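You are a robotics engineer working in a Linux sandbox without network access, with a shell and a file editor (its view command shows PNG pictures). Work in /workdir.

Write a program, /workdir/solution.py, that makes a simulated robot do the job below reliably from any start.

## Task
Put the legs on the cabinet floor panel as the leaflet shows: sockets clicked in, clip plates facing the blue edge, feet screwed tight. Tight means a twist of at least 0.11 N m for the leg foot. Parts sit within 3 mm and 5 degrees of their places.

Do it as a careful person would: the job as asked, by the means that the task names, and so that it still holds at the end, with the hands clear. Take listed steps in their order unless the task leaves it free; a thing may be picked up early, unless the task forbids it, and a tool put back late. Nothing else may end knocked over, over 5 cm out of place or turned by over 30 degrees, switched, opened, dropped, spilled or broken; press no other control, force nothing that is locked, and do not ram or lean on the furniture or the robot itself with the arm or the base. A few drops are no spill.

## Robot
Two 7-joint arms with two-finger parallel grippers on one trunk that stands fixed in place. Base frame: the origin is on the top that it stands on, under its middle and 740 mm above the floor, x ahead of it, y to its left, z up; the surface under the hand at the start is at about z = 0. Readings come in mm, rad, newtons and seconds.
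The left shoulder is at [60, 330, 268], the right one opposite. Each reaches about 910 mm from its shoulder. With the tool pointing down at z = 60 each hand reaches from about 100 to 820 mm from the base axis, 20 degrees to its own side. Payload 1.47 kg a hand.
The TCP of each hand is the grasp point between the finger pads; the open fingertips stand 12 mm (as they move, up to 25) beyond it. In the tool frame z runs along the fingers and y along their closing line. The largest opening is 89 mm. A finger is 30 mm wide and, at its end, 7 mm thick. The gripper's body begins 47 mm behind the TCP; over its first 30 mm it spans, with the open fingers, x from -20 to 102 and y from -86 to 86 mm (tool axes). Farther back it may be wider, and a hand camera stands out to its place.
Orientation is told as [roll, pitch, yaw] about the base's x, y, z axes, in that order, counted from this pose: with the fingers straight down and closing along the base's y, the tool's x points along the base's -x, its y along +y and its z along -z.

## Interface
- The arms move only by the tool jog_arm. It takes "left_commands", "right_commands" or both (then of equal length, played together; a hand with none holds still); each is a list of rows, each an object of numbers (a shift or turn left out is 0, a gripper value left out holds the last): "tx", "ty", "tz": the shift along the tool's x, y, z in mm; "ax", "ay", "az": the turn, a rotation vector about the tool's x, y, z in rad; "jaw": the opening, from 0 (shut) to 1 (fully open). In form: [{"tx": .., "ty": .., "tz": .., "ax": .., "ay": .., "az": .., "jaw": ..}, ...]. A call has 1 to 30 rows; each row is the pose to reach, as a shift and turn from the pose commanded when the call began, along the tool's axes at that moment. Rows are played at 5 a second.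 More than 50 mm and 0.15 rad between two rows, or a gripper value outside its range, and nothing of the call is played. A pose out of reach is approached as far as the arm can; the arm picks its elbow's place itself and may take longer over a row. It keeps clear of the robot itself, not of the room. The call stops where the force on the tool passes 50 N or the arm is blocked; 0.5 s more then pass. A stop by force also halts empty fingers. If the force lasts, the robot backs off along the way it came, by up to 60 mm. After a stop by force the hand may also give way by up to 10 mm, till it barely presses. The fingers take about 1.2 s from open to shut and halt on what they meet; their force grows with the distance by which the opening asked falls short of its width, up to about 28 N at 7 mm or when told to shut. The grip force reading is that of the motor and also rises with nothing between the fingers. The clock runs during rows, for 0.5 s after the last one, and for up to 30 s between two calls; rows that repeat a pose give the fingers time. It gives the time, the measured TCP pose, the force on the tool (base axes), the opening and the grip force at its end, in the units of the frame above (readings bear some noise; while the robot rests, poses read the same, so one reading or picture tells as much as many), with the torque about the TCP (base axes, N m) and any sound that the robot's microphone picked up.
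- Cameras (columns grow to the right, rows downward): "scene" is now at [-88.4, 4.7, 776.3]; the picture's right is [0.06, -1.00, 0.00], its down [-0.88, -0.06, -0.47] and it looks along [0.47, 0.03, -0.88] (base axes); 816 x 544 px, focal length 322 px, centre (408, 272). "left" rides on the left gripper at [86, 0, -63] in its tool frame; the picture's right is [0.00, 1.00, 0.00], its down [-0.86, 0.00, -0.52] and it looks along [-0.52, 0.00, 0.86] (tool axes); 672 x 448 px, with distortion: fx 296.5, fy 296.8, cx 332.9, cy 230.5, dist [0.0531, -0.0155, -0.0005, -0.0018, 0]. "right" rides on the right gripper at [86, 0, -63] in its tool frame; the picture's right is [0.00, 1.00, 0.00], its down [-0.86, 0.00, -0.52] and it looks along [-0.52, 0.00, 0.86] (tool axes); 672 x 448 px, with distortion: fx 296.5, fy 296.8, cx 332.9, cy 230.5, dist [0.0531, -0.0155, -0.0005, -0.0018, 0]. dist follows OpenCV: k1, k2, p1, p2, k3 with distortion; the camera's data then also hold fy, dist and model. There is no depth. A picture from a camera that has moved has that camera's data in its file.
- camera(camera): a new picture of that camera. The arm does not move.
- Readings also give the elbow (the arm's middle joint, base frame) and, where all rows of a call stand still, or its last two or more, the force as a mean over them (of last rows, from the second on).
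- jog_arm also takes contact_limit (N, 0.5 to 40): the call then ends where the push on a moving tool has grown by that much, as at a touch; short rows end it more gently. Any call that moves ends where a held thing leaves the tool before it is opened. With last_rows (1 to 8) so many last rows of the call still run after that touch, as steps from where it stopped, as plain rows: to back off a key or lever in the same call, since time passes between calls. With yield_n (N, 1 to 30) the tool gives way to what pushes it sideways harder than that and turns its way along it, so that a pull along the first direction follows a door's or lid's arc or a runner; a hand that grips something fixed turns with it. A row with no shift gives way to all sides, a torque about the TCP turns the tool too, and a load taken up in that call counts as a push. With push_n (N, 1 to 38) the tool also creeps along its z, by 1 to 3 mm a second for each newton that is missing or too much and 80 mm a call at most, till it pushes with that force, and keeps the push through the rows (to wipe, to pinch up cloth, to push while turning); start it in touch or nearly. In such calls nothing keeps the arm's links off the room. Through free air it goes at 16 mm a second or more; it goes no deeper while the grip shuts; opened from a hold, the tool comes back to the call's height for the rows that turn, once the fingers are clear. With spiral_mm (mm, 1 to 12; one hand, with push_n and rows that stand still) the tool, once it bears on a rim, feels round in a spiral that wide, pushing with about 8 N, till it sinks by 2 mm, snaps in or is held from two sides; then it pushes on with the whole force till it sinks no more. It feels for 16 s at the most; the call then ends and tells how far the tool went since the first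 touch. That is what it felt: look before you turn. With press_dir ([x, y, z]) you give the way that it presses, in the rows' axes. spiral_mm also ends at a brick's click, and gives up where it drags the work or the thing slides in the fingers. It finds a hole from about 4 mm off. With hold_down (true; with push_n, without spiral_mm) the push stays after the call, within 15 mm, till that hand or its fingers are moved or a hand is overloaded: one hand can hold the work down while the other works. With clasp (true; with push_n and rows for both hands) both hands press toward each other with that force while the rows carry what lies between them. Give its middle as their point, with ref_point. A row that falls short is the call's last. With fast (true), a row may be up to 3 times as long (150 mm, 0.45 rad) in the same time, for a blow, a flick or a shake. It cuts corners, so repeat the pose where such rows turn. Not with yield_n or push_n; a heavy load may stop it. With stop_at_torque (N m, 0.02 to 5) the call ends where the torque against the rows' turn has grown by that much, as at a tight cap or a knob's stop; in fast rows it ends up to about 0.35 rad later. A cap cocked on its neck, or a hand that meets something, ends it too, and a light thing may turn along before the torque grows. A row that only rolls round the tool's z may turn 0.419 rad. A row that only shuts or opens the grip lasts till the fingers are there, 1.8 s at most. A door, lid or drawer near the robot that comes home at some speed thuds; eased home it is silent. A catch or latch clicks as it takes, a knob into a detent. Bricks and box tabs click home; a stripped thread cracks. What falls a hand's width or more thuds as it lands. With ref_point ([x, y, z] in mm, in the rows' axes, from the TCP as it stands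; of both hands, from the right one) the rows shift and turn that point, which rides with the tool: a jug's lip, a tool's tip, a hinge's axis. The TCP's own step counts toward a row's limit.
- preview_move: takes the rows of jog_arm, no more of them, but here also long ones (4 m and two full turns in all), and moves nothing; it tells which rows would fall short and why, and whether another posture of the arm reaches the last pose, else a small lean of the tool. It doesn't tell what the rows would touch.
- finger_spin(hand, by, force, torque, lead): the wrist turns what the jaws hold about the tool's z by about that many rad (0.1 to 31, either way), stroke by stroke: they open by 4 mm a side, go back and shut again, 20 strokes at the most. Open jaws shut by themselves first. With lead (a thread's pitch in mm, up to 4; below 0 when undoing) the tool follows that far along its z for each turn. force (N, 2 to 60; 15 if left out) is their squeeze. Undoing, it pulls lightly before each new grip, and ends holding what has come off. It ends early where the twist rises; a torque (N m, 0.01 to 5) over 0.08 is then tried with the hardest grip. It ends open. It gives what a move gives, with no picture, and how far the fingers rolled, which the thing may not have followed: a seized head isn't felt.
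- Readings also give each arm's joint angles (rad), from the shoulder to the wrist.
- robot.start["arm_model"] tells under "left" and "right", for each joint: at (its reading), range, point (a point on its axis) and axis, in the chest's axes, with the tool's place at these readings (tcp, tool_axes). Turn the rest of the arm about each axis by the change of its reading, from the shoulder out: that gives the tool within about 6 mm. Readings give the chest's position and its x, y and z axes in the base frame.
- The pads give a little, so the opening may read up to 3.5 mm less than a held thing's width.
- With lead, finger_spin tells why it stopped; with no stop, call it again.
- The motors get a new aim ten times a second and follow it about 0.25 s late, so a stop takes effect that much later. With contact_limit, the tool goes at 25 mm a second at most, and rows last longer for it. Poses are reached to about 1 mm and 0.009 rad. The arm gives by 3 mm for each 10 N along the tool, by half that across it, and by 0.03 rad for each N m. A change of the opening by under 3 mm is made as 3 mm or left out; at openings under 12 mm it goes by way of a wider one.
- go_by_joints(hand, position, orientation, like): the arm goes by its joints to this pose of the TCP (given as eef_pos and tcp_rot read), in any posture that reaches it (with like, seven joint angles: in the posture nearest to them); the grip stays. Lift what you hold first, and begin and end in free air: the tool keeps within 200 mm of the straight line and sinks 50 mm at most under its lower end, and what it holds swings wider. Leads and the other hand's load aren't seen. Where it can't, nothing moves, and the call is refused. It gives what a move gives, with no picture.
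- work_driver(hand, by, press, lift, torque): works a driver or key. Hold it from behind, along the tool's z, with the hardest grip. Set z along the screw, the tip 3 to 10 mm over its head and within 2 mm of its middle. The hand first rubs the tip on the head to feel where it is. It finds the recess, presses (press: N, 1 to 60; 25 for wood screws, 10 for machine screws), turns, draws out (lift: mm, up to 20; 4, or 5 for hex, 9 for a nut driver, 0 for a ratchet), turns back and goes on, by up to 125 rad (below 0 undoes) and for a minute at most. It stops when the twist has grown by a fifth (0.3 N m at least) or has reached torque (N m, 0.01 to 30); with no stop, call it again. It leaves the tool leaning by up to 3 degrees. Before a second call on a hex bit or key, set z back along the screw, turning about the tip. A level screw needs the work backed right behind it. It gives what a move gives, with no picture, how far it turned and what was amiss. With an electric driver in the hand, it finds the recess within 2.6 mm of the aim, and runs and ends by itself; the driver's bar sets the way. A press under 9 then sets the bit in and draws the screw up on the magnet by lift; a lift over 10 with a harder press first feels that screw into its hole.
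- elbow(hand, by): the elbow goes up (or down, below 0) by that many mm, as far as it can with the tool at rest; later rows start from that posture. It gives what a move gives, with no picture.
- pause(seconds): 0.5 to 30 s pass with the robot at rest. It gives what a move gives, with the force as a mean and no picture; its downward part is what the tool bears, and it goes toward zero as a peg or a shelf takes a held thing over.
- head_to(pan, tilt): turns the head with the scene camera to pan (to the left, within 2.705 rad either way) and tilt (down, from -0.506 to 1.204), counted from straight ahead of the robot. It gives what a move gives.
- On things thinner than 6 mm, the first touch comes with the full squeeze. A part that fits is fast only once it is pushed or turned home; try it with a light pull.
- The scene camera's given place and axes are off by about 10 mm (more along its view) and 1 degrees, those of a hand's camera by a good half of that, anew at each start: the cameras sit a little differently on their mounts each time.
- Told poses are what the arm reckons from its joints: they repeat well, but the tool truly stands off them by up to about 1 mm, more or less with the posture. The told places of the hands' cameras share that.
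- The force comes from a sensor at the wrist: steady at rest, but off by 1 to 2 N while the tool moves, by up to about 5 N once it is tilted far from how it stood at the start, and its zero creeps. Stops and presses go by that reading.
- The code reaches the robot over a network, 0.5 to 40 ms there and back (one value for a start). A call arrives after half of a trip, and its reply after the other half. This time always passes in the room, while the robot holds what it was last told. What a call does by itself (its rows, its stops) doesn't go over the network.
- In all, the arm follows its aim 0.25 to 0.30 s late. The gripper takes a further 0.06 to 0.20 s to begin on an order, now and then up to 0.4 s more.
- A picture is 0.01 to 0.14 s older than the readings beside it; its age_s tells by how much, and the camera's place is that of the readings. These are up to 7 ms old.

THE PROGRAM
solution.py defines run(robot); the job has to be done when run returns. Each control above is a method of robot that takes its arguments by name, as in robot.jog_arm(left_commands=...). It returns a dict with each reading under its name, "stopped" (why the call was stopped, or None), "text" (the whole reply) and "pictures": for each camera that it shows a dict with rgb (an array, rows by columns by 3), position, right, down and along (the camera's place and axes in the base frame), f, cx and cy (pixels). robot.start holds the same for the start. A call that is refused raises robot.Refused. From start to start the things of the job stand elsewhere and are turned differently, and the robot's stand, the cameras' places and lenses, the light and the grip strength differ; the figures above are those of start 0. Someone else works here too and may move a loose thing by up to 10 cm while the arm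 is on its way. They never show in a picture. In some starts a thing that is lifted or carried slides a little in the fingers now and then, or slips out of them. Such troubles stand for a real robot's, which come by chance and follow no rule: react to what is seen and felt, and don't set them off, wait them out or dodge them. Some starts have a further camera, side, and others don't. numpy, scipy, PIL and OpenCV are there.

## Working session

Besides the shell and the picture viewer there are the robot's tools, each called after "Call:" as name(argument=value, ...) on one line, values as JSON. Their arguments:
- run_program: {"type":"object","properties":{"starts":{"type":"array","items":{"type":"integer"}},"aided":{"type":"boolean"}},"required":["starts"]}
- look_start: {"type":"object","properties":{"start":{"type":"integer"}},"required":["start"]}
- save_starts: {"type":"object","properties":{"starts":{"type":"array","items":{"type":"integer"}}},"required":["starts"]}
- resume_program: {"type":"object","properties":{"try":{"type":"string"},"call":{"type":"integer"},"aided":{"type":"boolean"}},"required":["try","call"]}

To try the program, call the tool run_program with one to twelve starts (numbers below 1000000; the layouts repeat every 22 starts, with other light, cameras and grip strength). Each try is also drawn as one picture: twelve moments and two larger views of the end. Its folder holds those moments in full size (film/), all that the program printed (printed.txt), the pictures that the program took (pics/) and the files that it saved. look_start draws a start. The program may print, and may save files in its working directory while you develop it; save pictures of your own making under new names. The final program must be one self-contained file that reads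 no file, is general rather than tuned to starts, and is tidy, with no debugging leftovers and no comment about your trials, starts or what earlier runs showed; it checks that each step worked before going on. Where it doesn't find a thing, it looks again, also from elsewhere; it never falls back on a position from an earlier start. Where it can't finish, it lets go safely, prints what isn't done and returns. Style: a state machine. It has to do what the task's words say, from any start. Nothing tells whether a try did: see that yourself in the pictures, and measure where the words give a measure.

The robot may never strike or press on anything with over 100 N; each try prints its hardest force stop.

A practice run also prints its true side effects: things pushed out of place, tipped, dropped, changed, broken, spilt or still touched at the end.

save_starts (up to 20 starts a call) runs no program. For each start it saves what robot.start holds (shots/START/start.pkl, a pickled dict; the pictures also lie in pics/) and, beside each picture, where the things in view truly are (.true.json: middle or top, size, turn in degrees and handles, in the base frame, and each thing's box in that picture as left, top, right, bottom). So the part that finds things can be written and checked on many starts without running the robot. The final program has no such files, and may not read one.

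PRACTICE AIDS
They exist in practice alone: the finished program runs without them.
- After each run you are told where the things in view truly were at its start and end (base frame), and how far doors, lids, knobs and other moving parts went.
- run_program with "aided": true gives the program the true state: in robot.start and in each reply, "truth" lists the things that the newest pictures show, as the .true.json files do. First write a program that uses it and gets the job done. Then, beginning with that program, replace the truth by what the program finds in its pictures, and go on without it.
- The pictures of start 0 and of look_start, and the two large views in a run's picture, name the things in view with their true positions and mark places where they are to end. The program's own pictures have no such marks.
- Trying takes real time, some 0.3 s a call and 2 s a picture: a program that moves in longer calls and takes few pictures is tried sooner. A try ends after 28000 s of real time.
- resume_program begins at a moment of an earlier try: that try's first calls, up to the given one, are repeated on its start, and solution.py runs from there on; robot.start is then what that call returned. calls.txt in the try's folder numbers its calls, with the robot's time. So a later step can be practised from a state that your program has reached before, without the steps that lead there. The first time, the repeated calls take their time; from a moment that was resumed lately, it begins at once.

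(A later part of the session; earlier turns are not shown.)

```bash
cd /workdir; cat src/i_plan.py
```

```text
# --------------------------------------------------------------------------- grips and places

HOVER = 100.0         # how far behind its grip the hand first looks at a part
HOVER_AT_PLACE = 75.0
PLATE_WIDTH = 50.0
STROKE_STEP = 7.5 * DEG
SHOVES = (40, 80, 130, 190, 260)    # how far a part may be pushed
RUN_UP = 10.0
CAMERA = np.array([86.0, 0, -63])    # in the tool frame
SIDES = np.array([0, 45, -45, 90, -90, 135, -135, 180]) * DEG
LEANS = np.array([0, 20, -20, 30, -30, 40, -40]) * DEG
SPINS = np.stack([rot_z(angle) for angle in np.arange(0, 360, 5) * DEG])
# Spots for putting a part down, in the panel's frame and from its middle outward.
RESTS = sorted(np.vstack([block((0, -40, 35, -85), (0, -45, 45, -80, 80), (PANEL_TOP,)),
                          block((0, -80, 80), (-300, 300, -380, 380), (0,))]), key=np.linalg.norm)


@dataclass
class Grip:
    """A way of gripping a part; the pose is the tool's, in the part's frame."""
    kind: Kind
    pose: np.ndarray
    width: float
    lean: float
    drawback: float = 0.0
    opening: float = 0.0
    room: float = 0.0

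    def load(self):
        """The part as it lies in the fingers."""
        return Part(self.kind, inverse(self.pose))


def backed(pose, distance):
    return pose @ frame((0, 0, -distance))


def grip_from_above(kind, closing, lean=0.0, middle=0.0, width=None):
    """The two grips that close along this heading, around a point that far from the part's axis."""
    width = width or kind.width
    tips = max(kind.tips, (17.5 if kind is SOCKET else 3.5) + 15 * abs(np.sin(lean)))
    place = rot_z(closing) @ (middle, 0, tips)
    drawback = 8 * abs(lean) + 3 * (width != kind.width) + (15 * abs(np.cos(closing)) if width == CLIP.width else 0)
    poses = [backed(frame(place, tool_axes(closing + side, lean)), finger_reach(width)) for side in (QUARTER, -QUARTER)]
    return [Grip(kind, pose, width, lean, drawback) for pose in poses]


def grips_across(kind, leans):
    """Grips across an upright part, with which it can be set into its place."""
    closings = QUARTER + np.arange(-16, 17, 8) * DEG if kind is CLIP else np.arange(0, 180, 10) * DEG
    return [grip for closing in closings for lean in leans for grip in grip_from_above(kind, closing, lean)]


def any_grips(kind):
    """All grips on an upright part; a clip can also be taken lengthwise, or by its wall with one finger inside."""
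    ways = grips_across(kind, LEANS)
    if kind is CLIP:
        ways += [grip for lean in LEANS for grip in grip_from_above(kind, 0, lean, 7, 56)]
        walls = [(0, 24, 22)] + [(side * angle * DEG, 18.6, 11) for side in (1, -1) for angle in (70, 80, 90)]
        ways += [grip for closing, middle, width in walls for grip in grip_from_above(kind, closing, 0, middle, width)]
    return ways


def grips_around(part):
    """Grips on a part that lies in any way: the fingers close level and lean as far as they can."""
    grips = []
    for closing, middle, width in part.kind.holds:
        closing = part.pose[:3, :3] @ closing
        down = unit(closing * closing[2] - UP)
        for side in (closing, -closing) if abs(closing[2]) < 0.2 else ():
            for lean in np.arange(-60, 51, 10) * DEG:
                centre = frame(apply(part.pose, middle), np.stack([np.cross(side, down), side, down], 1) @ rot_y(-lean))
                for tips in ((0, 0, 12), (7, 0, 6), (-7, 0, 6)):
                    pose = inverse(part.pose) @ backed(centre @ frame(tips), finger_reach(width))
                    x, y, z = apply(inverse(pose), part.kind.corners).T
                    if np.abs(y[(np.abs(x) < 17) & (z < finger_reach(width) + 2)]).max(initial=0) < width / 2 + 1.5:
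                        off_centre = abs(tips[0]) / 2 + abs(middle[2] - part.kind.height / 2) / 10
                        grips.append(Grip(part.kind, pose, width, lean, 5 * lean ** 2 + off_centre))
    return grips


def awkwardness(arm, pose):
    """A cost for the turn of the camera toward the arm's own shoulder."""
    angle = abs(wrap(yaw_of(pose) - heading(pose[:3, 3] - SHOULDER[arm.hand])))
    return 1.5 * angle + 40 * max(angle - 150 * DEG, 0)


def nearest_first(arms, part):
    return sorted(arms, key=lambda arm: arm.distance(part.pose))


def way_through(stops):
    return [pose for start, goal in zip(stops, stops[1:]) for pose in line(start, goal, 20)]


def lift_way(pose):
    raised = shifted(pose, UP * 25)
    return line(pose, raised, 13) + line(raised, backed(raised, HOVER - 25), 25)


def clearing_distance(grip):
    """How far behind the grip the part still lies ahead of the open fingertips."""
    return finger_reach(grip.opening) + 10 - apply(inverse(grip.pose), grip.kind.corners)[:, 2].min()


def grip_is_free(arm, part, grip, least=1.5):
    """Whether there is room for the grip and the lift; the load may brush what it already lies against."""
    pose, corners = part.pose @ grip.pose, apply(part.pose, part.kind.corners)
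    if arm.gaps([pose] + line(pose, backed(pose, HOVER), 20), grip.opening, [part]).min() < least:
        return False
    touching = [other for other in arm.room.parts if other.gaps(corners).min() < 3]
    least = np.clip(arm.room.gaps(corners + UP * 25, touching).min() - 1, -2 - 10 * arm.room.need, least)
    return arm.gaps(lift_way(pose)[1:], grip.width, touching, grip.load()).min() > least


def grip_is_reached(arm, part, grip):
    """Whether the arm has a way to the grip, and away from it with its load."""
    pose = part.pose @ grip.pose
    return (arm.route(parking(arm.hand), backed(pose, HOVER), grip.opening)
            and arm.route(lift_way(pose)[-1], parking(arm.hand), grip.width, grip.load()))


def best_grip(arm, part, ways, suits=lambda grip: True):
    """Of these grips, the one with the most room around it that the arm can make and that suits, or None."""
    if arm.distance(part.pose) > 850:
        return None
    options = []
    for width in {grip.width for grip in ways}:
        alike = [grip for grip in ways if grip.width == width]
        for slack in (14, 7):
            gaps = arm.hand_gaps([part.pose @ grip.pose for grip in alike], width + slack, [part])
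            options += [replace(grip, opening=width + slack, room=min(gap, 10) + slack / 2)
                        for grip, gap in zip(alike, gaps) if gap > 1.5]
    options.sort(key=lambda grip: awkwardness(arm, part.pose @ grip.pose) + grip.drawback - grip.room
                 + 20 * part.was_tried(backed(part.pose @ grip.pose, HOVER)))
    return next((grip for grip in options if posture(arm.hand, part.pose @ grip.pose) is not None
                 and grip_is_free(arm, part, grip) and suits(grip) and grip_is_reached(arm, part, grip)), None)


def viewpoint(arm, part, offset):
    """A pose from which the arm sees the part from a new side, or None; a fitted clip is not seen from behind."""
    sides = yaw_of(part.pose) + offset + SIDES[:5 if part.kind is CLIP and part.hole is not None else None]
    poses = []
    for distance in (140, 210):
        for lean in np.array([15, 0, 30, -20, -35]) * DEG:
            around = [backed(frame(part.middle(), tool_axes(side, lean)), distance) for side in sides]
            poses += sorted(around, key=lambda pose: awkwardness(arm, pose))
    return next((pose for pose in poses if not part.was_tried(pose)
                 and arm.room.in_sight(part.middle(), apply(pose, CAMERA))
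                 and arm.gaps([pose], FULL_OPENING)[0] > FLIGHT_GAP
                 and arm.route(parking(arm.hand), pose, FULL_OPENING)), None)


def seat_pose(room, kind, hole):
    """Where a part belongs; a leg lies square with its socket and a clip's plate faces the blue edge."""
    if kind is LEG:
        return shifted(room.fitted(SOCKET, hole).pose, UP * (LEG.seat - SOCKET.seat))
    return room.hole(hole) @ frame(UP * kind.seat, rot_z(np.pi))


def best_turn(arm, load, hole):
    """The turn about its axis with which the arm can best set the load into its place, or None."""
    kind, room = load.kind, arm.room
    swings = np.array([0, 18, -18] if kind is FOOT else [0]) * DEG
    options = []
    for angle in {CLIP: [0.0], FOOT: np.arange(24) * 15 * DEG}.get(kind, np.arange(4) * QUARTER):
        home, *turned = (seat_pose(room, kind, hole) @ frame(axes=rot_z(angle + swing)) @ inverse(load.pose)
                         for swing in swings)
        way = line(home, shifted(home, UP * (kind.rim - kind.seat + HOVER_AT_PLACE)), 30)
        gap = arm.gaps([*turned, home, *way], kind.width + 12, room.stack(hole)).min()
        if gap > 3:
            off_panel = flat_distance(apply(home, CAMERA * (1, 1, 0)), room.panel[:3, 3])
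            options.append((awkwardness(arm, home) + off_panel / 15 - min(gap, 25), angle))
    return min(options)[1] if options else None


def servers(arms, kind, hole):
    """The arms that can set a part into this place, each with its lean; upright hands if there are any."""
    for lean in (0, 30 * DEG, 40 * DEG, 20 * DEG):
        closings = np.array([90, 74, 106] if kind is CLIP else [0, 30, 60]) * DEG
        loads = [grip.load() for closing in closings for grip in grip_from_above(kind, closing, lean)]
        able = [(arm, lean) for arm in arms if any(best_turn(arm, load, hole) is not None for load in loads)]
        if able:
            return able
    return []


def direct_way(openings, parts):
    """The first way of taking one of the parts straight to a place: arm, part, grip and hole; or None."""
    for hole, arm, lean in openings:
        for part in parts:
            grip = best_grip(arm, part, grips_across(part.kind, [lean]),
                             lambda grip: best_turn(arm, grip.load(), hole) is not None)
            if grip:
                return arm, part, grip, hole
    return None


def relay_way(arms, parts):
    """The first way of taking one of the parts at all, to put it down where it is easier to take; or None."""
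    for part in parts:
        for arm in nearest_first(arms, part):
            grip = best_grip(arm, part, any_grips(part.kind))
            if grip:
                return arm, part, grip, None
    return None


def lowest_level(arm, home):
    """How low the TCP may go in setting the load into its place; with a clip, the leg may meet the palm first."""
    poses = [shifted(home, UP * rise) for rise in range(-2, 30)]
    free = arm.hand_gaps(poses, arm.opening()) > 0.5 if arm.load.kind is CLIP else [True]
    return poses[np.argmax(free)][2, 3]


def stroke_range(arm, turned, opening, hole):
    """The angles between which the hand can turn about a leg; turned(angle, rise) gives its pose."""
    def limit(step):
        angle = 0.0
        while abs(angle) < 150 * DEG and arm.gaps([turned(angle, 10), turned(angle + step, 0)], opening,
                                                  arm.room.stack(hole)).min() > 2:
            angle += step
        return angle

    first, last = limit(STROKE_STEP), limit(-STROKE_STEP)
    first = min(first, max(90 * DEG, last + 180 * DEG))
    return first, max(last, first - 180 * DEG)


def turning_grip(arm, clip, seat):
    """The tool's pose, in a fitted clip's frame, for turning it into its seat; or None.

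    The fingers take the ends of the plate from the front, or else the ring from behind."""
    for lean in np.array([0, 10, 20, 30, 40, -30, -40, -50]) * DEG:
        for side in (1, -1):
            tips = (42 - 15 * lean if lean >= 0 else 0, 0, 6 + 15 * abs(np.sin(lean)) if lean >= 0 else 11)
            grip = backed(frame(tips, tool_axes(QUARTER * (1 - side), side * lean)), finger_reach(PLATE_WIDTH))
            stops = [backed(clip @ grip, HOVER), clip @ grip, seat @ grip, backed(seat @ grip, HOVER)]
            clips = [part for part in arm.room.parts if part.kind is CLIP]
            if arm.gaps(way_through(stops), PLATE_WIDTH + 14, clips).min() > 1:
                return grip
    return None


def laid_axes(load, width, lie):
    """The load's axes when it is laid down in this way, or None if the hand would be in the way."""
    options = lie @ SPINS[:1 if load.kind is CLIP else None]
    ups = options[:, 2] @ load.pose[:3, :3].T
    axes = options[np.argmin(ups[:, 2] + np.abs(ups[:, 1]))]
    home = load.kind.resting(axes, np.zeros(3)) @ inverse(load.pose)
    spheres = placed(home, hand_balls(width + 16))
    return axes if home[2, 2] < -0.4 and (spheres[:, 2] - spheres[:, 3]).min() > 2.5 else None


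def free_rests(arm, load, width, lie):
    """Poses, on the panel or beside it, in which the arm can lay its load down in this way."""
    room, kind, axes = arm.room, load.kind, laid_axes(load, width, lie)
    space = 50 if stands(lie) else 70
    spots = apply(room.panel, RESTS)
    if lie[2, 2] < 0.9:
        # A part that is still to be righted needs room for a leaning hand.
        spots = sorted(spots, key=lambda spot: -room.gaps(spot + circle(110, 110, 12)).mean())
    for spot in spots if axes is not None else ():
        if room.beyond_rim(spot) > -60 or room.gaps(spot[None] + UP * 80)[0] < space or any(
                part.gaps(spot[None] + UP * 10)[0] < space for part in room.parts):
            continue
        rests = [kind.resting(rot_z(angle) @ axes, spot) for angle in np.arange(0, 360, 15) * DEG]
        ways = ([rest @ inverse(load.pose)] + lift_way(rest @ inverse(load.pose))
                for rest in sorted(rests, key=lambda rest: awkwardness(arm, rest @ inverse(load.pose))))
        free = (way[0] @ load.pose for way in ways if arm.gaps(way, width + 16).min() > 2
                and arm.route(parking(arm.hand), way[-1], width, load))
        yield from islice(free, 1 if kind is not CLIP and abs(lie[2, 2]) > 0.9 else None)


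def righting_way(arms, part, lies):
    """A way of taking a fallen part so that it can be laid down in the first of these lies possible; or None."""
    grips = grips_around(part)
    for lie in lies:
        laid = [(grip, laid_axes(grip.load(), grip.width, lie)) for grip in grips]
        ways = [replace(grip, drawback=grip.drawback + 10 * (axes @ grip.pose[:3, 2])[2])
                for grip, axes in laid if axes is not None]
        for arm in nearest_first(arms, part):
            grip = best_grip(arm, part, ways,
                             lambda grip: next(free_rests(arm, grip.load(), grip.width, lie), None) is not None)
            if grip:
                return arm, part, grip, None
    return None


def opening_shifts(room, part):
    """The shifts by which the part can be moved to where it has more room, the best first."""
    corners = apply(part.pose, part.kind.corners)
    raised = corners * (1, 1, 0) + UP * (corners[:, 2].min() + 60)

    def merit(shift):
        way = flat_distance(part.middle() + shift, OPEN_SPOT) + np.linalg.norm(shift)
        return room.gaps(raised + shift, [part]).min() - way / 30

    def is_free(shift):
        gaps = room.gaps(corners + UP * 4 + np.linspace(0 * shift, shift, 9)[:, None], [part]).min(1)
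        return gaps.min() > gaps[0] - 1.5 and room.beyond_rim(part.middle() + shift) < -60

    shifts = np.vstack([circle(length, 0, 24) for length in SHOVES]) @ room.panel[:3, :3].T
    return sorted((shift for shift in shifts if merit(shift) > merit(0 * shift) - 3 and is_free(shift)),
                  key=merit, reverse=True)


def shoving_poses(arm, part, ahead):
    """Poses of the shut fingers just behind a part, or inside the ring of a standing clip."""
    corners = apply(part.pose, part.kind.corners)
    low, high = corners[:, 2].min(), corners[:, 2].max()
    spot = (part.middle() - (((part.middle() - corners) @ ahead).max() + 2 * RUN_UP) * ahead)[:2]
    behind, inside = [], []
    for lean in LEANS:
        raised = 15 * abs(np.sin(lean))
        for axes in (tool_axes(heading(ahead) + side, lean) for side in SIDES):
            behind += [backed(frame((*spot, height + raised), axes), finger_reach(0))
                       for height in (low + 6, PANEL_TOP + 3.5) if height < high - 10]
            if part.kind is CLIP and stands(part.pose) and axes[:, 2] @ ahead < 0.1:
                through = frame(apply(part.pose, UP * 28), axes)
                inside.append(backed(through, finger_reach(0) - (16 - raised) / np.cos(lean)))
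    return [pose for poses, skip in ((inside, [part]), (behind, [])) if poses
            for pose in compress(poses, arm.hand_gaps(poses, 0, skip) > 2)]


def shoving_way(arms, part):
    """A way of moving a part into the open with shut fingers: arm, part, first pose and shift; or None."""
    for shift in opening_shifts(arms[0].room, part):
        for pose in shoving_poses(arms[0], part, unit(shift)):
            end = shifted(pose, shift + RUN_UP * unit(shift))
            stops = [backed(pose, HOVER), pose, end, backed(end, HOVER)]
            for arm in nearest_first(arms, part):
                if (arm.gaps(way_through(stops), 0, [part]).min() > 1
                        and all(arm.route(parking(arm.hand), stop, 0) for stop in stops[::3])):
                    return arm, part, pose, shift
    return None


def best_rest(arm, arms, openings, used):
    """The most upright new pose in which the arm can put its load down, if possible one to be taken on from."""
    kind = arm.load.kind
    for index, lie in enumerate(kind.lies):
        first, upright = None, lie[2, 2] > 0.9
        rests = free_rests(arm, arm.load, arm.width, lie)
        for rest in islice((rest for rest in rests if all(row_count(rest, old) > 1 for old in used)), 150):
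            first = rest if first is None else first
            pose, stray = (levelled(kind, rest), 4 * DEG) if upright else (rest, 12 * DEG)
            outcomes = (Part(kind, frame(pose[:3, 3] + (3 * side, 0, 0), rot_z(stray * side) @ pose[:3, :3]))
                        for side in (1, -1))
            if all(direct_way(openings, [part]) if upright else righting_way(arms, part, kind.lies[:min(index, 3)])
                   for part in outcomes):
                return rest
        if first is not None:
            return first
    return None
```

```bash
cd /workdir; cat src/j_job.py
```

```text
# ------------------------------------------------------------------------------------- the job

SURVEY_HEADINGS = np.array([35, -5, -45, -80]) * DEG
THREAD_LEAD = 3 / (2 * np.pi)    # per rad
STROKE_TWIST, TIGHT = 0.26, 0.18  # N m: the twist at which a stroke ends, and the least that counts as tight
SEATED = 4.0                     # how far above its place a part may seem to be
LIMITS = {"setback": 40, "survey": 3, "search": 8, "inspect": 30, "relay": 30, "shove": 8, "review": CLIP.count,
          "aim": 3, "trim": 3, "regrip": 3}


class Job:
    """The state machine: each state does its step and returns the next state."""

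    def __init__(self, robot):
        readings = dict(robot.start)
        self.arms = [Arm(robot, hand, readings) for hand in HANDS]
        self.counts = Counter()
        self.views = []       # the pictures that the room is mapped from
        self.room = None
        self.openings = []    # hole, arm and lean for the places that are due next
        self.wanted = []      # the loose parts that are due next, or else those that bar their places
        self.rests = []       # where parts were last put down, since one was fitted
        self.arm = None       # the arm at work
        self.part = None      # the part that it works on
        self.grip = None
        self.hole = None      # where the part goes; None if it is only put down on the panel
        self.seat = None      # the part's place, as the last picture showed it
        self.home = None      # the tool's pose when it holds the part in that place
        self.seen = None      # the part's pose, as the last picture showed it

    def run(self):
        state = self.survey
        while state:
            try:
                state = state()
            except Setback as setback:
                print("Setback:", setback)
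                state = self.recover if self.allows("setback") else self.finish
        steps = [f"{kind.name} {hole + 1}" for kind, hole in self.open_steps()]
        print("Not done: " + ", ".join(steps) if steps else "All parts are fitted.")

    # Bookkeeping

    def allows(self, what):
        self.counts[what] += 1
        return self.counts[what] <= LIMITS[what]

    def open_steps(self):
        done = [(part.kind, part.hole) for part in self.room.parts if part.done] if self.room else []
        return [(kind, hole) for kind in KINDS for hole in range(kind.count) if (kind, hole) not in done]

    def note_fitted(self):
        """List the part as being in its place, to be checked there."""
        self.part = Part(self.part.kind, seat_pose(self.room, self.part.kind, self.hole), hole=self.hole)
        self.room.parts.append(self.part)

    # Shared moves

    def park(self, arm):
        if row_count(arm.pose(), parking(arm.hand)) > 0.5:
            arm.grip(FULL_OPENING)
            arm.travel(parking(arm.hand))

    def take_over(self, arm):
        for other in self.arms:
            if other is not arm:
                self.park(other)
        self.arm = arm

    def sweep(self, round_number):
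        """Pictures of the whole table, in each round from other places."""
        views = []
        for arm in self.arms:
            for outward in SURVEY_HEADINGS + (0, 15, -15)[round_number % 3] * DEG:
                arm.fly(lookout(arm.hand, outward, 330 + 60 * (round_number % 2)))
                views.append(arm.look())
            arm.fly(parking(arm.hand))
            views.append(arm.look())
        return views

    def go_and_see(self, part, arms, offset=0.0):
        """Bring the camera of the first arm that can do so to a new view of the part; tells whether one could."""
        for arm in arms:
            pose = viewpoint(arm, part, offset)
            if pose is not None:
                part.tried.append(pose)
                self.take_over(arm)
                arm.grip(FULL_OPENING)
                arm.travel(pose)
                return True
        return False

    def close_on(self, pose, distance, width):
        """From that far behind the pose, feel the way to it and close the fingers."""
        arm, above = self.arm, backed(pose, distance)
        arm.make_sure([pose] + lift_way(pose))
        arm.move(above)
        arm.align(np.zeros(3), above[:3, 3])
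        arm.tare()
        if arm.feel(pose[:3, 2] * (pose[2, 3] - arm.pose()[2, 3]) / pose[2, 2], 4, 6):
            raise Setback(f"the fingers met something on their way to the {self.part.kind.name}")
        arm.arrive(pose, None)
        arm.grip(0)
        if not width - 5 < arm.opening() < width + 3:
            raise Setback(f"the fingers did not close on the {self.part.kind.name}")

    def take_load(self, pose):
        """The part, at this pose, is now in the fingers."""
        self.room.parts.remove(self.part)
        self.arm.load = Part(self.part.kind, inverse(self.arm.pose()) @ pose)
        self.arm.width = self.arm.opening()

    # Measuring

    def hidden(self, view, but=None):
        mask = self.room.hidden(view, but)
        if self.arm.load:
            mask |= view.cover([apply(view.tool, piece) for piece in self.arm.load.pieces()], 5)
        return mask

    def look_around(self):
        view = self.arm.look()
        self.room.take_in(view, self.hidden(view))
        return view

    def measure_load(self, view):
        """Find how the part lies in the fingers now: as before, slid along its axis, or moved in any way."""
        load, looks = self.arm.load, [(view, view.fingers)]
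        kind, pose = load.kind, view.tool @ load.pose
        pivot = view.tool @ frame((0, 0, 14), rot_y(np.arctan2(load.pose[0, 2], load.pose[2, 2])))
        twist = {LEG: 0.3, CLIP: 0.05}.get(kind, 0)
        spun = [pose @ frame(axes=rot_z(spin * DEG)) for spin in (range(0, 90, 18) if kind is LEG else (0,))]
        still = ranked(fit_part(looks, kind, guess, pivot, (0.5, 1, 0.4, 0, 0.004, twist), (6, 4, 2.5, 2.5))
                       for guess in spun)[0]
        pose = pose @ frame(axes=rot_z(yaw_of(inverse(pose) @ still.pose)))
        slid = fit_part(looks, kind, pose, pivot, (0.5, 1, 5, 0, 0.008, twist), (16, 8, 4, 2.5, 2.5))
        moved = fit_part(looks, kind, pose, pivot, (3, 1, 4, 0, 0.08, twist), (24, 16, 8, 4, 2.5))
        fit = ranked([still, replace(slid, score=slid.score - 0.06), replace(moved, score=moved.score - 0.2)])[0]
        load.pose, load.score = inverse(view.tool) @ fit.pose, fit.score

    def measure_place(self, view):
        """The motion that takes the hole from where it is mapped to where this view shows it."""
        near = self.room.hole(self.hole)[:3, 3] + UP * PANEL_TOP
        return refit_panel(view, self.room.panel, near, self.hidden(view)) @ inverse(self.room.panel)

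    def measure_fitted(self, view, motion, part):
        """Fit a part that is in its place, or has stuck on the way there."""
        kind, hidden = part.kind, self.hidden(view, part)
        spread = (0.8, 0.8, 2, 0.01, 0.01, 0.2) if kind is CLIP else (0.4, 0.4, 3, 0.01, 0.01, 0)
        fits = []
        for height in np.arange(0, kind.rim - kind.seat + 4, 7):
            for yaw in np.array([0, 15, -15, 30, -30] if kind is CLIP else [0]) * DEG:
                pose = motion @ part.pose @ frame(UP * height, rot_z(yaw))
                fits.append(fit_part([(view, hidden)], kind, pose, pose, spread))
                fits[-1].score -= 0.005 * height
        fit = ranked(fits)[0]
        if kind is SOCKET:
            fit.pose = square_yaw(view, fit.pose, hidden)
        return fit

    # States: finding things

    def survey(self):
        """Find the panel, calibrate the cameras on it and list the parts."""
        if not self.allows("survey"):
            return self.finish
        for arm in self.arms:
            arm.move(shifted(arm.pose(), UP * max(0, 350 - arm.pose()[2, 3])))
            arm.fly(parking(arm.hand))
        self.views = self.sweep(self.counts["survey"] - 1)
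        high = [view for view in self.views if view.axes[2, 2] < -0.95]
        panel, contrast = search_panel(high)
        panel, agreement = calibrate(high, panel)
        if contrast < 0.12 or agreement < 0.75:
            raise Setback("the panel was not found")
        self.map_room(face_blue_edge(high, panel))
        return self.calibrate_closely

    def map_room(self, panel):
        for view in self.views:
            view.refresh()
        self.room = Room(panel, find_leaflet(self.views, panel), find_table(self.views, panel))
        for view in self.views:
            self.room.take_in(view, self.room.hidden(view))
        for arm in self.arms:
            arm.room = self.room

    def calibrate_closely(self):
        """Look at the panel from near by and from all sides, for an exact calibration."""
        for arm in self.arms:
            self.take_over(arm)
            for angle, back in ((0, 40), (90, 60), (135, 20), (-90, 60), (-135, 20)):
                pose = self.room.panel @ frame(axes=rot_z(angle * DEG)) @ frame((-back, 0, 200), tool_axes(0))
                if arm.gaps([pose], FULL_OPENING)[0] > WAY_MARGIN and arm.way_to(pose):
                    arm.travel(pose)
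                    self.views.append(arm.look())
        self.map_room(calibrate(self.views, self.room.panel)[0])
        self.views = []
        return self.choose

    def search(self):
        """Look over the whole table again."""
        if not self.allows("search"):
            return self.finish
        for arm in self.arms:
            arm.barred = []
            self.park(arm)
        self.room.take_in_strays(self.sweep(self.counts["search"]))
        return self.choose

    def inspect(self):
        """Look at a doubtful thing from three sides, to find out what it is and how it lies."""
        if not self.allows("inspect"):
            return self.finish
        room, views = self.room, []
        thing = next(part for part in room.parts if part.doubtful)
        target = Part(thing.kind, thing.pose)
        while len(views) < 3 and self.go_and_see(target, nearest_first(self.arms, thing), self.counts["inspect"]):
            views.append(self.arm.look())
        looks = [(view, room.explained(view, thing)) for view in views]
        room.parts.remove(thing)
        kinds = dict(self.open_steps()) if looks else ()
        fits = ranked(fit_fallen(looks, kind, thing, room) for kind in kinds)
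        if fits and fits[0].score > 0.44 - 0.21 * room.need:
            part = replace(fits[0], tried=thing.tried)
            part.pose = levelled(part.kind, part.pose) if stands(part.pose) else part.pose
            room.parts = [old for old in room.parts if old not in room.overlapping(part)] + [part]
        return self.choose

    def choose(self):
        """Settle on the next part, the hand that takes it and the place where it goes."""
        steps = self.open_steps()
        if not steps:
            return self.review if self.allows("review") else self.finish
        if any(part.doubtful for part in self.room.parts):
            return self.inspect
        self.room.need = ramp(self.counts["search"], 1, 4)
        kind = steps[0][0]
        able = {hole: servers(self.arms, kind, hole) for other, hole in steps if other is kind}
        self.openings = sorted(((hole, arm, lean) for hole in able for arm, lean in able[hole]),
                               key=lambda option: (len(able[option[0]]), option[1] is not self.arm,
                                                   option[1].distance(self.room.hole(option[0]))))
        self.wanted = self.room.loose(kind) if self.openings else self.room.in_the_way(kind, able)
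        self.wanted.sort(key=lambda part: (part.pose[2, 3] < 10, -part.score))
        standing = [part for part in self.wanted if stands(part.pose)]
        rightings = (righting_way(self.arms, part, part.kind.lies) for part in self.wanted if part not in standing)
        way = (next(filter(None, rightings), None) or direct_way(self.openings, standing)
               or relay_way(self.arms, standing[::-1]))
        if not way:
            return self.shove
        if way[3] is None and not self.allows("relay"):
            return self.finish
        arm, self.part, self.grip, self.hole = way
        self.home = None
        for what in ("aim", "trim", "regrip"):
            self.counts[what] = 0
        self.take_over(arm)
        return self.pick

    # States: carrying

    def shove(self):
        """Push a part that cannot be gripped where it lies into the open."""
        way = next(filter(None, (shoving_way(self.arms, part) for part in self.wanted)), None)
        if not way or not self.allows("shove"):
            return self.search
        arm, self.part, pose, shift = way
        self.take_over(arm)
        arm.grip(0)
        arm.travel(backed(pose, HOVER))
        arm.make_sure([pose, shifted(pose, shift)])
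        arm.tare()
        self.part.doubtful = True
        arm.feel(pose[:3, 2] * HOVER, 4, 4)
        if arm.pose()[2, 3] < pose[2, 3] + 6:
            arm.feel(shift + RUN_UP * unit(shift), 4, 6)
            pushed = flat_distance(arm.pose()[:3, 3], pose[:3, 3]) - RUN_UP
            self.part.pose, self.part.tried = shifted(self.part.pose, pushed * unit(shift)), []
        arm.move(backed(arm.pose(), HOVER))
        return self.choose

    def pick(self):
        """Look at the part from above and once more just before the fingers pass it, then lift it."""
        arm, part, grip = self.arm, self.part, self.grip
        arm.grip(grip.opening)
        arm.travel(backed(part.pose @ grip.pose, HOVER))
        part.tried.append(arm.pose())
        clear = clearing_distance(grip)
        for close in (False, True):
            expected = part.pose
            view = arm.look() if close else self.look_around()
            listed = part in self.room.parts and part.kind is grip.kind
            fit = fit_resting(view, part.kind, part.pose, self.hidden(view, part))
            # In the hand's shadow a part takes on the colour of the wood; less is asked with each new attempt.
            part.doubtful = listed and fit.score < (0.2 if close else 0.35) / len(part.tried)
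            if listed and fit.score > 0.35:
                # The turn of a standing leg is that of its tenon, which does not matter for the grip.
                standing_leg = part.kind is LEG and stands(expected)
                part.pose = frame(fit.pose[:3, 3], expected[:3, :3]) if standing_leg else fit.pose
            if not listed or part.doubtful or not grip_is_free(arm, part, grip, 0):
                arm.move(backed(expected @ grip.pose, HOVER))
                if close:
                    self.look_around()
                return self.choose
            if not close:
                arm.move(backed(part.pose @ grip.pose, clear))
        self.close_on(part.pose @ grip.pose, clear, grip.width)
        self.take_load(part.pose)
        arm.load.pose[1, 3] = inverse(grip.pose)[1, 3]
        arm.go(lift_way(arm.pose()))
        self.measure_load(arm.look())
        return self.put_down if self.hole is None else self.aim

    def put_down(self):
        """Put the part down, as nearly upright as the grip allows, where it is easier to take."""
        arm = self.arm
        self.hole = self.home = None
        rest = best_rest(arm, self.arms, self.openings, self.rests)
        if rest is None:
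            return self.finish
        self.rests = self.rests[-3:] + [rest]
        planned = arm.load.pose
        arm.travel(lift_way(rest @ inverse(planned))[-1])
        self.measure_load(arm.look())
        if arm.load.kind is LEG:
            rest = rest @ frame(axes=rot_z(yaw_of(inverse(planned) @ arm.load.pose)))
        laid = Part(arm.load.kind, rest, seen_from=1000, doubtful=True)
        self.room.parts.append(laid)
        arm.go(lift_way(rest @ inverse(arm.load.pose))[::-1][:-1])
        arm.tare()
        arm.feel(-UP * 18, 4, 4)
        arm.feel(-UP * 14, 1, 2.5)
        arm.release()
        laid.doubtful = not stands(rest)
        arm.move(backed(arm.pose(), HOVER))
        return self.choose

    def aim(self):
        """Carry the part over its place and measure both in one picture."""
        arm, room, kind = self.arm, self.room, self.arm.load.kind
        angle = best_turn(arm, arm.load, self.hole)
        if angle is None or not self.allows("aim"):
            return self.put_down
        self.seat = seat_pose(room, kind, self.hole) @ frame(axes=rot_z(angle))
        self.home = self.seat @ inverse(arm.load.pose)
        arm.travel(shifted(self.home, UP * (kind.rim - kind.seat + HOVER_AT_PLACE)))
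        view = arm.look()
        self.measure_load(view)
        motion = self.measure_place(view)
        seat, held = motion @ self.seat, arm.pose() @ arm.load.pose
        if kind is LEG:
            socket = self.measure_fitted(view, motion, room.fitted(SOCKET, self.hole)).pose
            square = yaw_of(held) + wrap(yaw_of(socket) - yaw_of(held), QUARTER)
            seat = frame((*socket[:2, 3], seat[2, 3]), rot_z(square))
        elif kind is not CLIP:
            seat = frame(seat[:3, 3], rot_z(yaw_of(held)))
        planned, self.seat, self.home = self.home, seat, seat @ inverse(arm.load.pose)
        return self.insert if row_count(planned, self.home) < 2 else self.aim

    # States: fitting

    def insert(self):
        """Lower the part by feel; where it meets the rim, the torque tells which way to shift it."""
        arm, kind, held = self.arm, self.arm.load.kind, self.arm.load.pose
        rise = UP * (kind.rim - kind.seat + 4)
        lowest = lowest_level(arm, self.home)
        if kind is CLIP:
            arm.move(shifted(self.home, rise + UP * 28))
            arm.feel(-UP * 28, 3, 3)
        else:
            arm.move(shifted(self.home, rise))
        for _ in range(6):
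            arm.align(held[:3, 3], self.seat[:3, 3])
            arm.tare()
            arm.lower(lowest, 4 if kind in (SOCKET, FOOT) else 8 if kind is LEG else 2.5)
            if arm.pose()[2, 3] < max(lowest + 2.5, self.home[2, 3] + kind.slack):
                return {SOCKET: self.click, FOOT: self.start_thread}.get(kind, self.let_go)
            force, torque = arm.wrench()[:3], 1000 * arm.wrench()[3:]
            torque -= np.cross(arm.pose()[:3, :3] @ held[:3, 3], force)
            toward_contact = unit(np.cross(UP, torque))
            self.seat = shifted(self.seat, toward_contact if kind in (CLIP, FOOT) else -toward_contact)
            arm.nudge([UP * (self.home[2, 3] + rise[2] + 2 - arm.pose()[2, 3]) * share for share in (0.5, 1)])
            if kind is LEG and abs(torque[2]) > 20:
                self.seat = self.seat @ frame(axes=rot_z(2.5 * DEG * np.sign(torque[2])))
                arm.move(shifted(self.seat, rise) @ inverse(held))
        raise Setback(f"the {kind.name} did not go in")

    def click(self):
        """Push the socket home, giving way sideways between the pushes."""
        arm = self.arm
        for push in (25, 32, 38, 38, 38):
            if "snap" not in arm.sounds:
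                arm.nudge([0.1 * arm.wrench()[:3] * (1, 1, 0)])
                arm.play([row((0, 0, 0))] * 8, push_n=push, press_dir=(-UP @ arm.pose()[:3, :3]).tolist())
        if "snap" not in arm.sounds:
            arm.nudge([-UP, -2 * UP, -2 * UP])
        if "snap" not in arm.sounds:
            raise Setback("the socket did not click")
        return self.let_go

    def let_go(self):
        """Leave the part in its place."""
        arm = self.arm
        arm.unload()
        self.note_fitted()
        self.part.fast = "snap" in arm.sounds
        arm.release(10)
        arm.move(shifted(arm.pose(), UP * 90))
        return self.check

    def start_thread(self):
        """Leave the foot resting on its thread."""
        arm = self.arm
        arm.unload()
        self.note_fitted()
        self.seen = shifted(self.seat, UP * (arm.pose()[2, 3] - self.home[2, 3]))
        arm.release()
        return self.screw

    def screw(self):
        """Turn the foot down its thread, stroke by stroke and slowly at the end, till it is tight."""
        arm, foot = self.arm, self.part
        axis, opening, held = self.seat[:3, 3], FOOT.width + 12, (inverse(self.home) @ self.seat)[:3, 3]
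        height = self.seen[2, 3] - axis[2]

        def turned(angle, rise):
            return frame(axis + UP * max(rise, 0), rot_z(angle)) @ frame(-axis) @ self.home

        def angle_now():
            return yaw_of(arm.pose() @ inverse(self.home))

        first, last = stroke_range(arm, turned, opening, self.hole)
        arm.move(turned(0, height))
        for _ in range(int(12 * np.pi / max(first - last, 0.5))):
            if arm.follow([turned(angle, height) for angle in (*np.arange(angle_now(), first, STROKE_STEP), first)]):
                raise Setback("the hand met something in turning back")
            arm.align(held, axis)
            arm.tare()
            arm.grip(0)
            if arm.opening() < FOOT.width - 5:
                raise Setback("the fingers did not close on the foot")
            start = angle_now()
            stroke = np.arange(start, last, -STROKE_STEP if height > 3 else -STROKE_STEP / 5)
            arm.wind([turned(angle, height - (start - angle) * THREAD_LEAD) for angle in stroke], held, STROKE_TWIST)
            height -= (start - angle_now()) * THREAD_LEAD
            twist = arm.twist(held)
            arm.grip(opening)
            foot.fast = twist - arm.twist(held) > TIGHT
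            if foot.fast:
                break
        arm.move(shifted(arm.pose(), UP * 90))
        return self.check

    def trim(self):
        """Turn a clip so that its plate faces the blue edge."""
        for arm in sorted(self.arms, key=lambda arm: arm is not self.arm):
            grip = turning_grip(arm, self.seen, self.seat)
            if grip is not None:
                self.take_over(arm)
                arm.grip(PLATE_WIDTH + 14)
                arm.travel(backed(self.seen @ grip, HOVER))
                self.close_on(self.seen @ grip, 28, PLATE_WIDTH)
                arm.follow(line(arm.pose(), self.seat @ grip, 2, 0.03) + [self.seat @ grip])
                arm.release()
                arm.move(backed(self.seat @ grip, HOVER))
                return self.check
        return self.regrip

    def regrip(self):
        """Take hold again of a part that has not gone home."""
        if self.home is None or not self.allows("regrip"):
            return self.finish
        arm, kind = self.arm, self.part.kind
        pose = shifted(self.home, UP * (self.seen[2, 3] - self.seat[2, 3]))
        arm.grip(kind.width + 12)
        arm.travel(shifted(pose, UP * 70))
        if kind is FOOT:
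            return self.screw
        self.close_on(pose, 60, kind.width)
        self.take_load(self.seen)
        arm.move(shifted(arm.pose(), UP * (kind.rim - kind.seat + 40)), 10)
        self.counts["aim"] = 0
        return self.aim

    def check(self):
        """See whether the part sits in its place."""
        part, view = self.part, self.arm.look()
        motion = self.measure_place(view)
        fit = self.measure_fitted(view, motion, part)
        self.seen, seat = fit.pose, motion @ part.pose
        if fit.score < (0.3 if part.kind is CLIP else 0.45):
            part.tried = part.tried or [view.tool]
            if len(part.tried) < 3 and self.go_and_see(part, [self.arm]):
                return self.check
            self.room.parts.remove(part)
            self.home = None
            return self.search
        if self.seen[2, 3] > seat[2, 3] + SEATED or part.kind in (SOCKET, FOOT) and not part.fast:
            return self.regrip
        if part.kind is CLIP and abs(yaw_of(inverse(seat) @ self.seen)) > (2 + 0.8 * self.counts["trim"]) * DEG:
            self.seat = seat
            return self.trim if self.allows("trim") else self.finish
        if part.kind is SOCKET:
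            part.pose = frame(part.pose[:3, 3], rot_z(yaw_of(self.seen)))
        part.done, self.home, self.rests = True, None, []
        self.counts["search"] = self.counts["inspect"] = 0
        return self.choose

    def review(self):
        """Look at a clip once more at the end, as tightening the foot may have turned its leg."""
        self.hole = self.counts["review"] - 1
        self.part = self.room.fitted(CLIP, self.hole)
        self.part.tried, self.counts["trim"] = [], 1
        if not self.go_and_see(self.part, nearest_first(self.arms, self.part)):
            return self.choose
        self.part.done = False
        return self.check

    # States: setbacks and the end

    def recover(self):
        """Get the hand clear and find out how things stand."""
        arm = self.arm
        if arm is None:
            return self.survey
        lost = arm.load is not None and not arm.holds()
        if lost:
            arm.load = None
            if self.home is not None and flat_distance(arm.pose()[:3, 3], self.home[:3, 3]) < 50:
                self.note_fitted()
        arm.unload()
        if not arm.load and arm.opening() > 5:
            arm.release()
        arm.withdraw()
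        if self.views:
            return self.calibrate_closely
        if arm.load:
            return self.put_down if self.hole is None else self.aim
        arm.grip(FULL_OPENING)
        if self.part in self.room.parts and self.part.hole is not None and not self.part.done:
            return self.check
        if self.part in self.room.loose():
            self.part.doubtful = True
        return self.search if lost else self.choose

    def finish(self):
        """Set down whatever is still held and take the hands away."""
        for arm in self.arms:
            with suppress(Setback):
                if arm.holds():
                    arm.tare()
                    arm.lower(20, 3)
                    arm.release()
                    arm.move(backed(arm.pose(), HOVER))
            arm.load, arm.barred = None, []
            with suppress(Setback):
                if self.room:
                    self.park(arm)


def run(robot):
    Job(robot).run()
```

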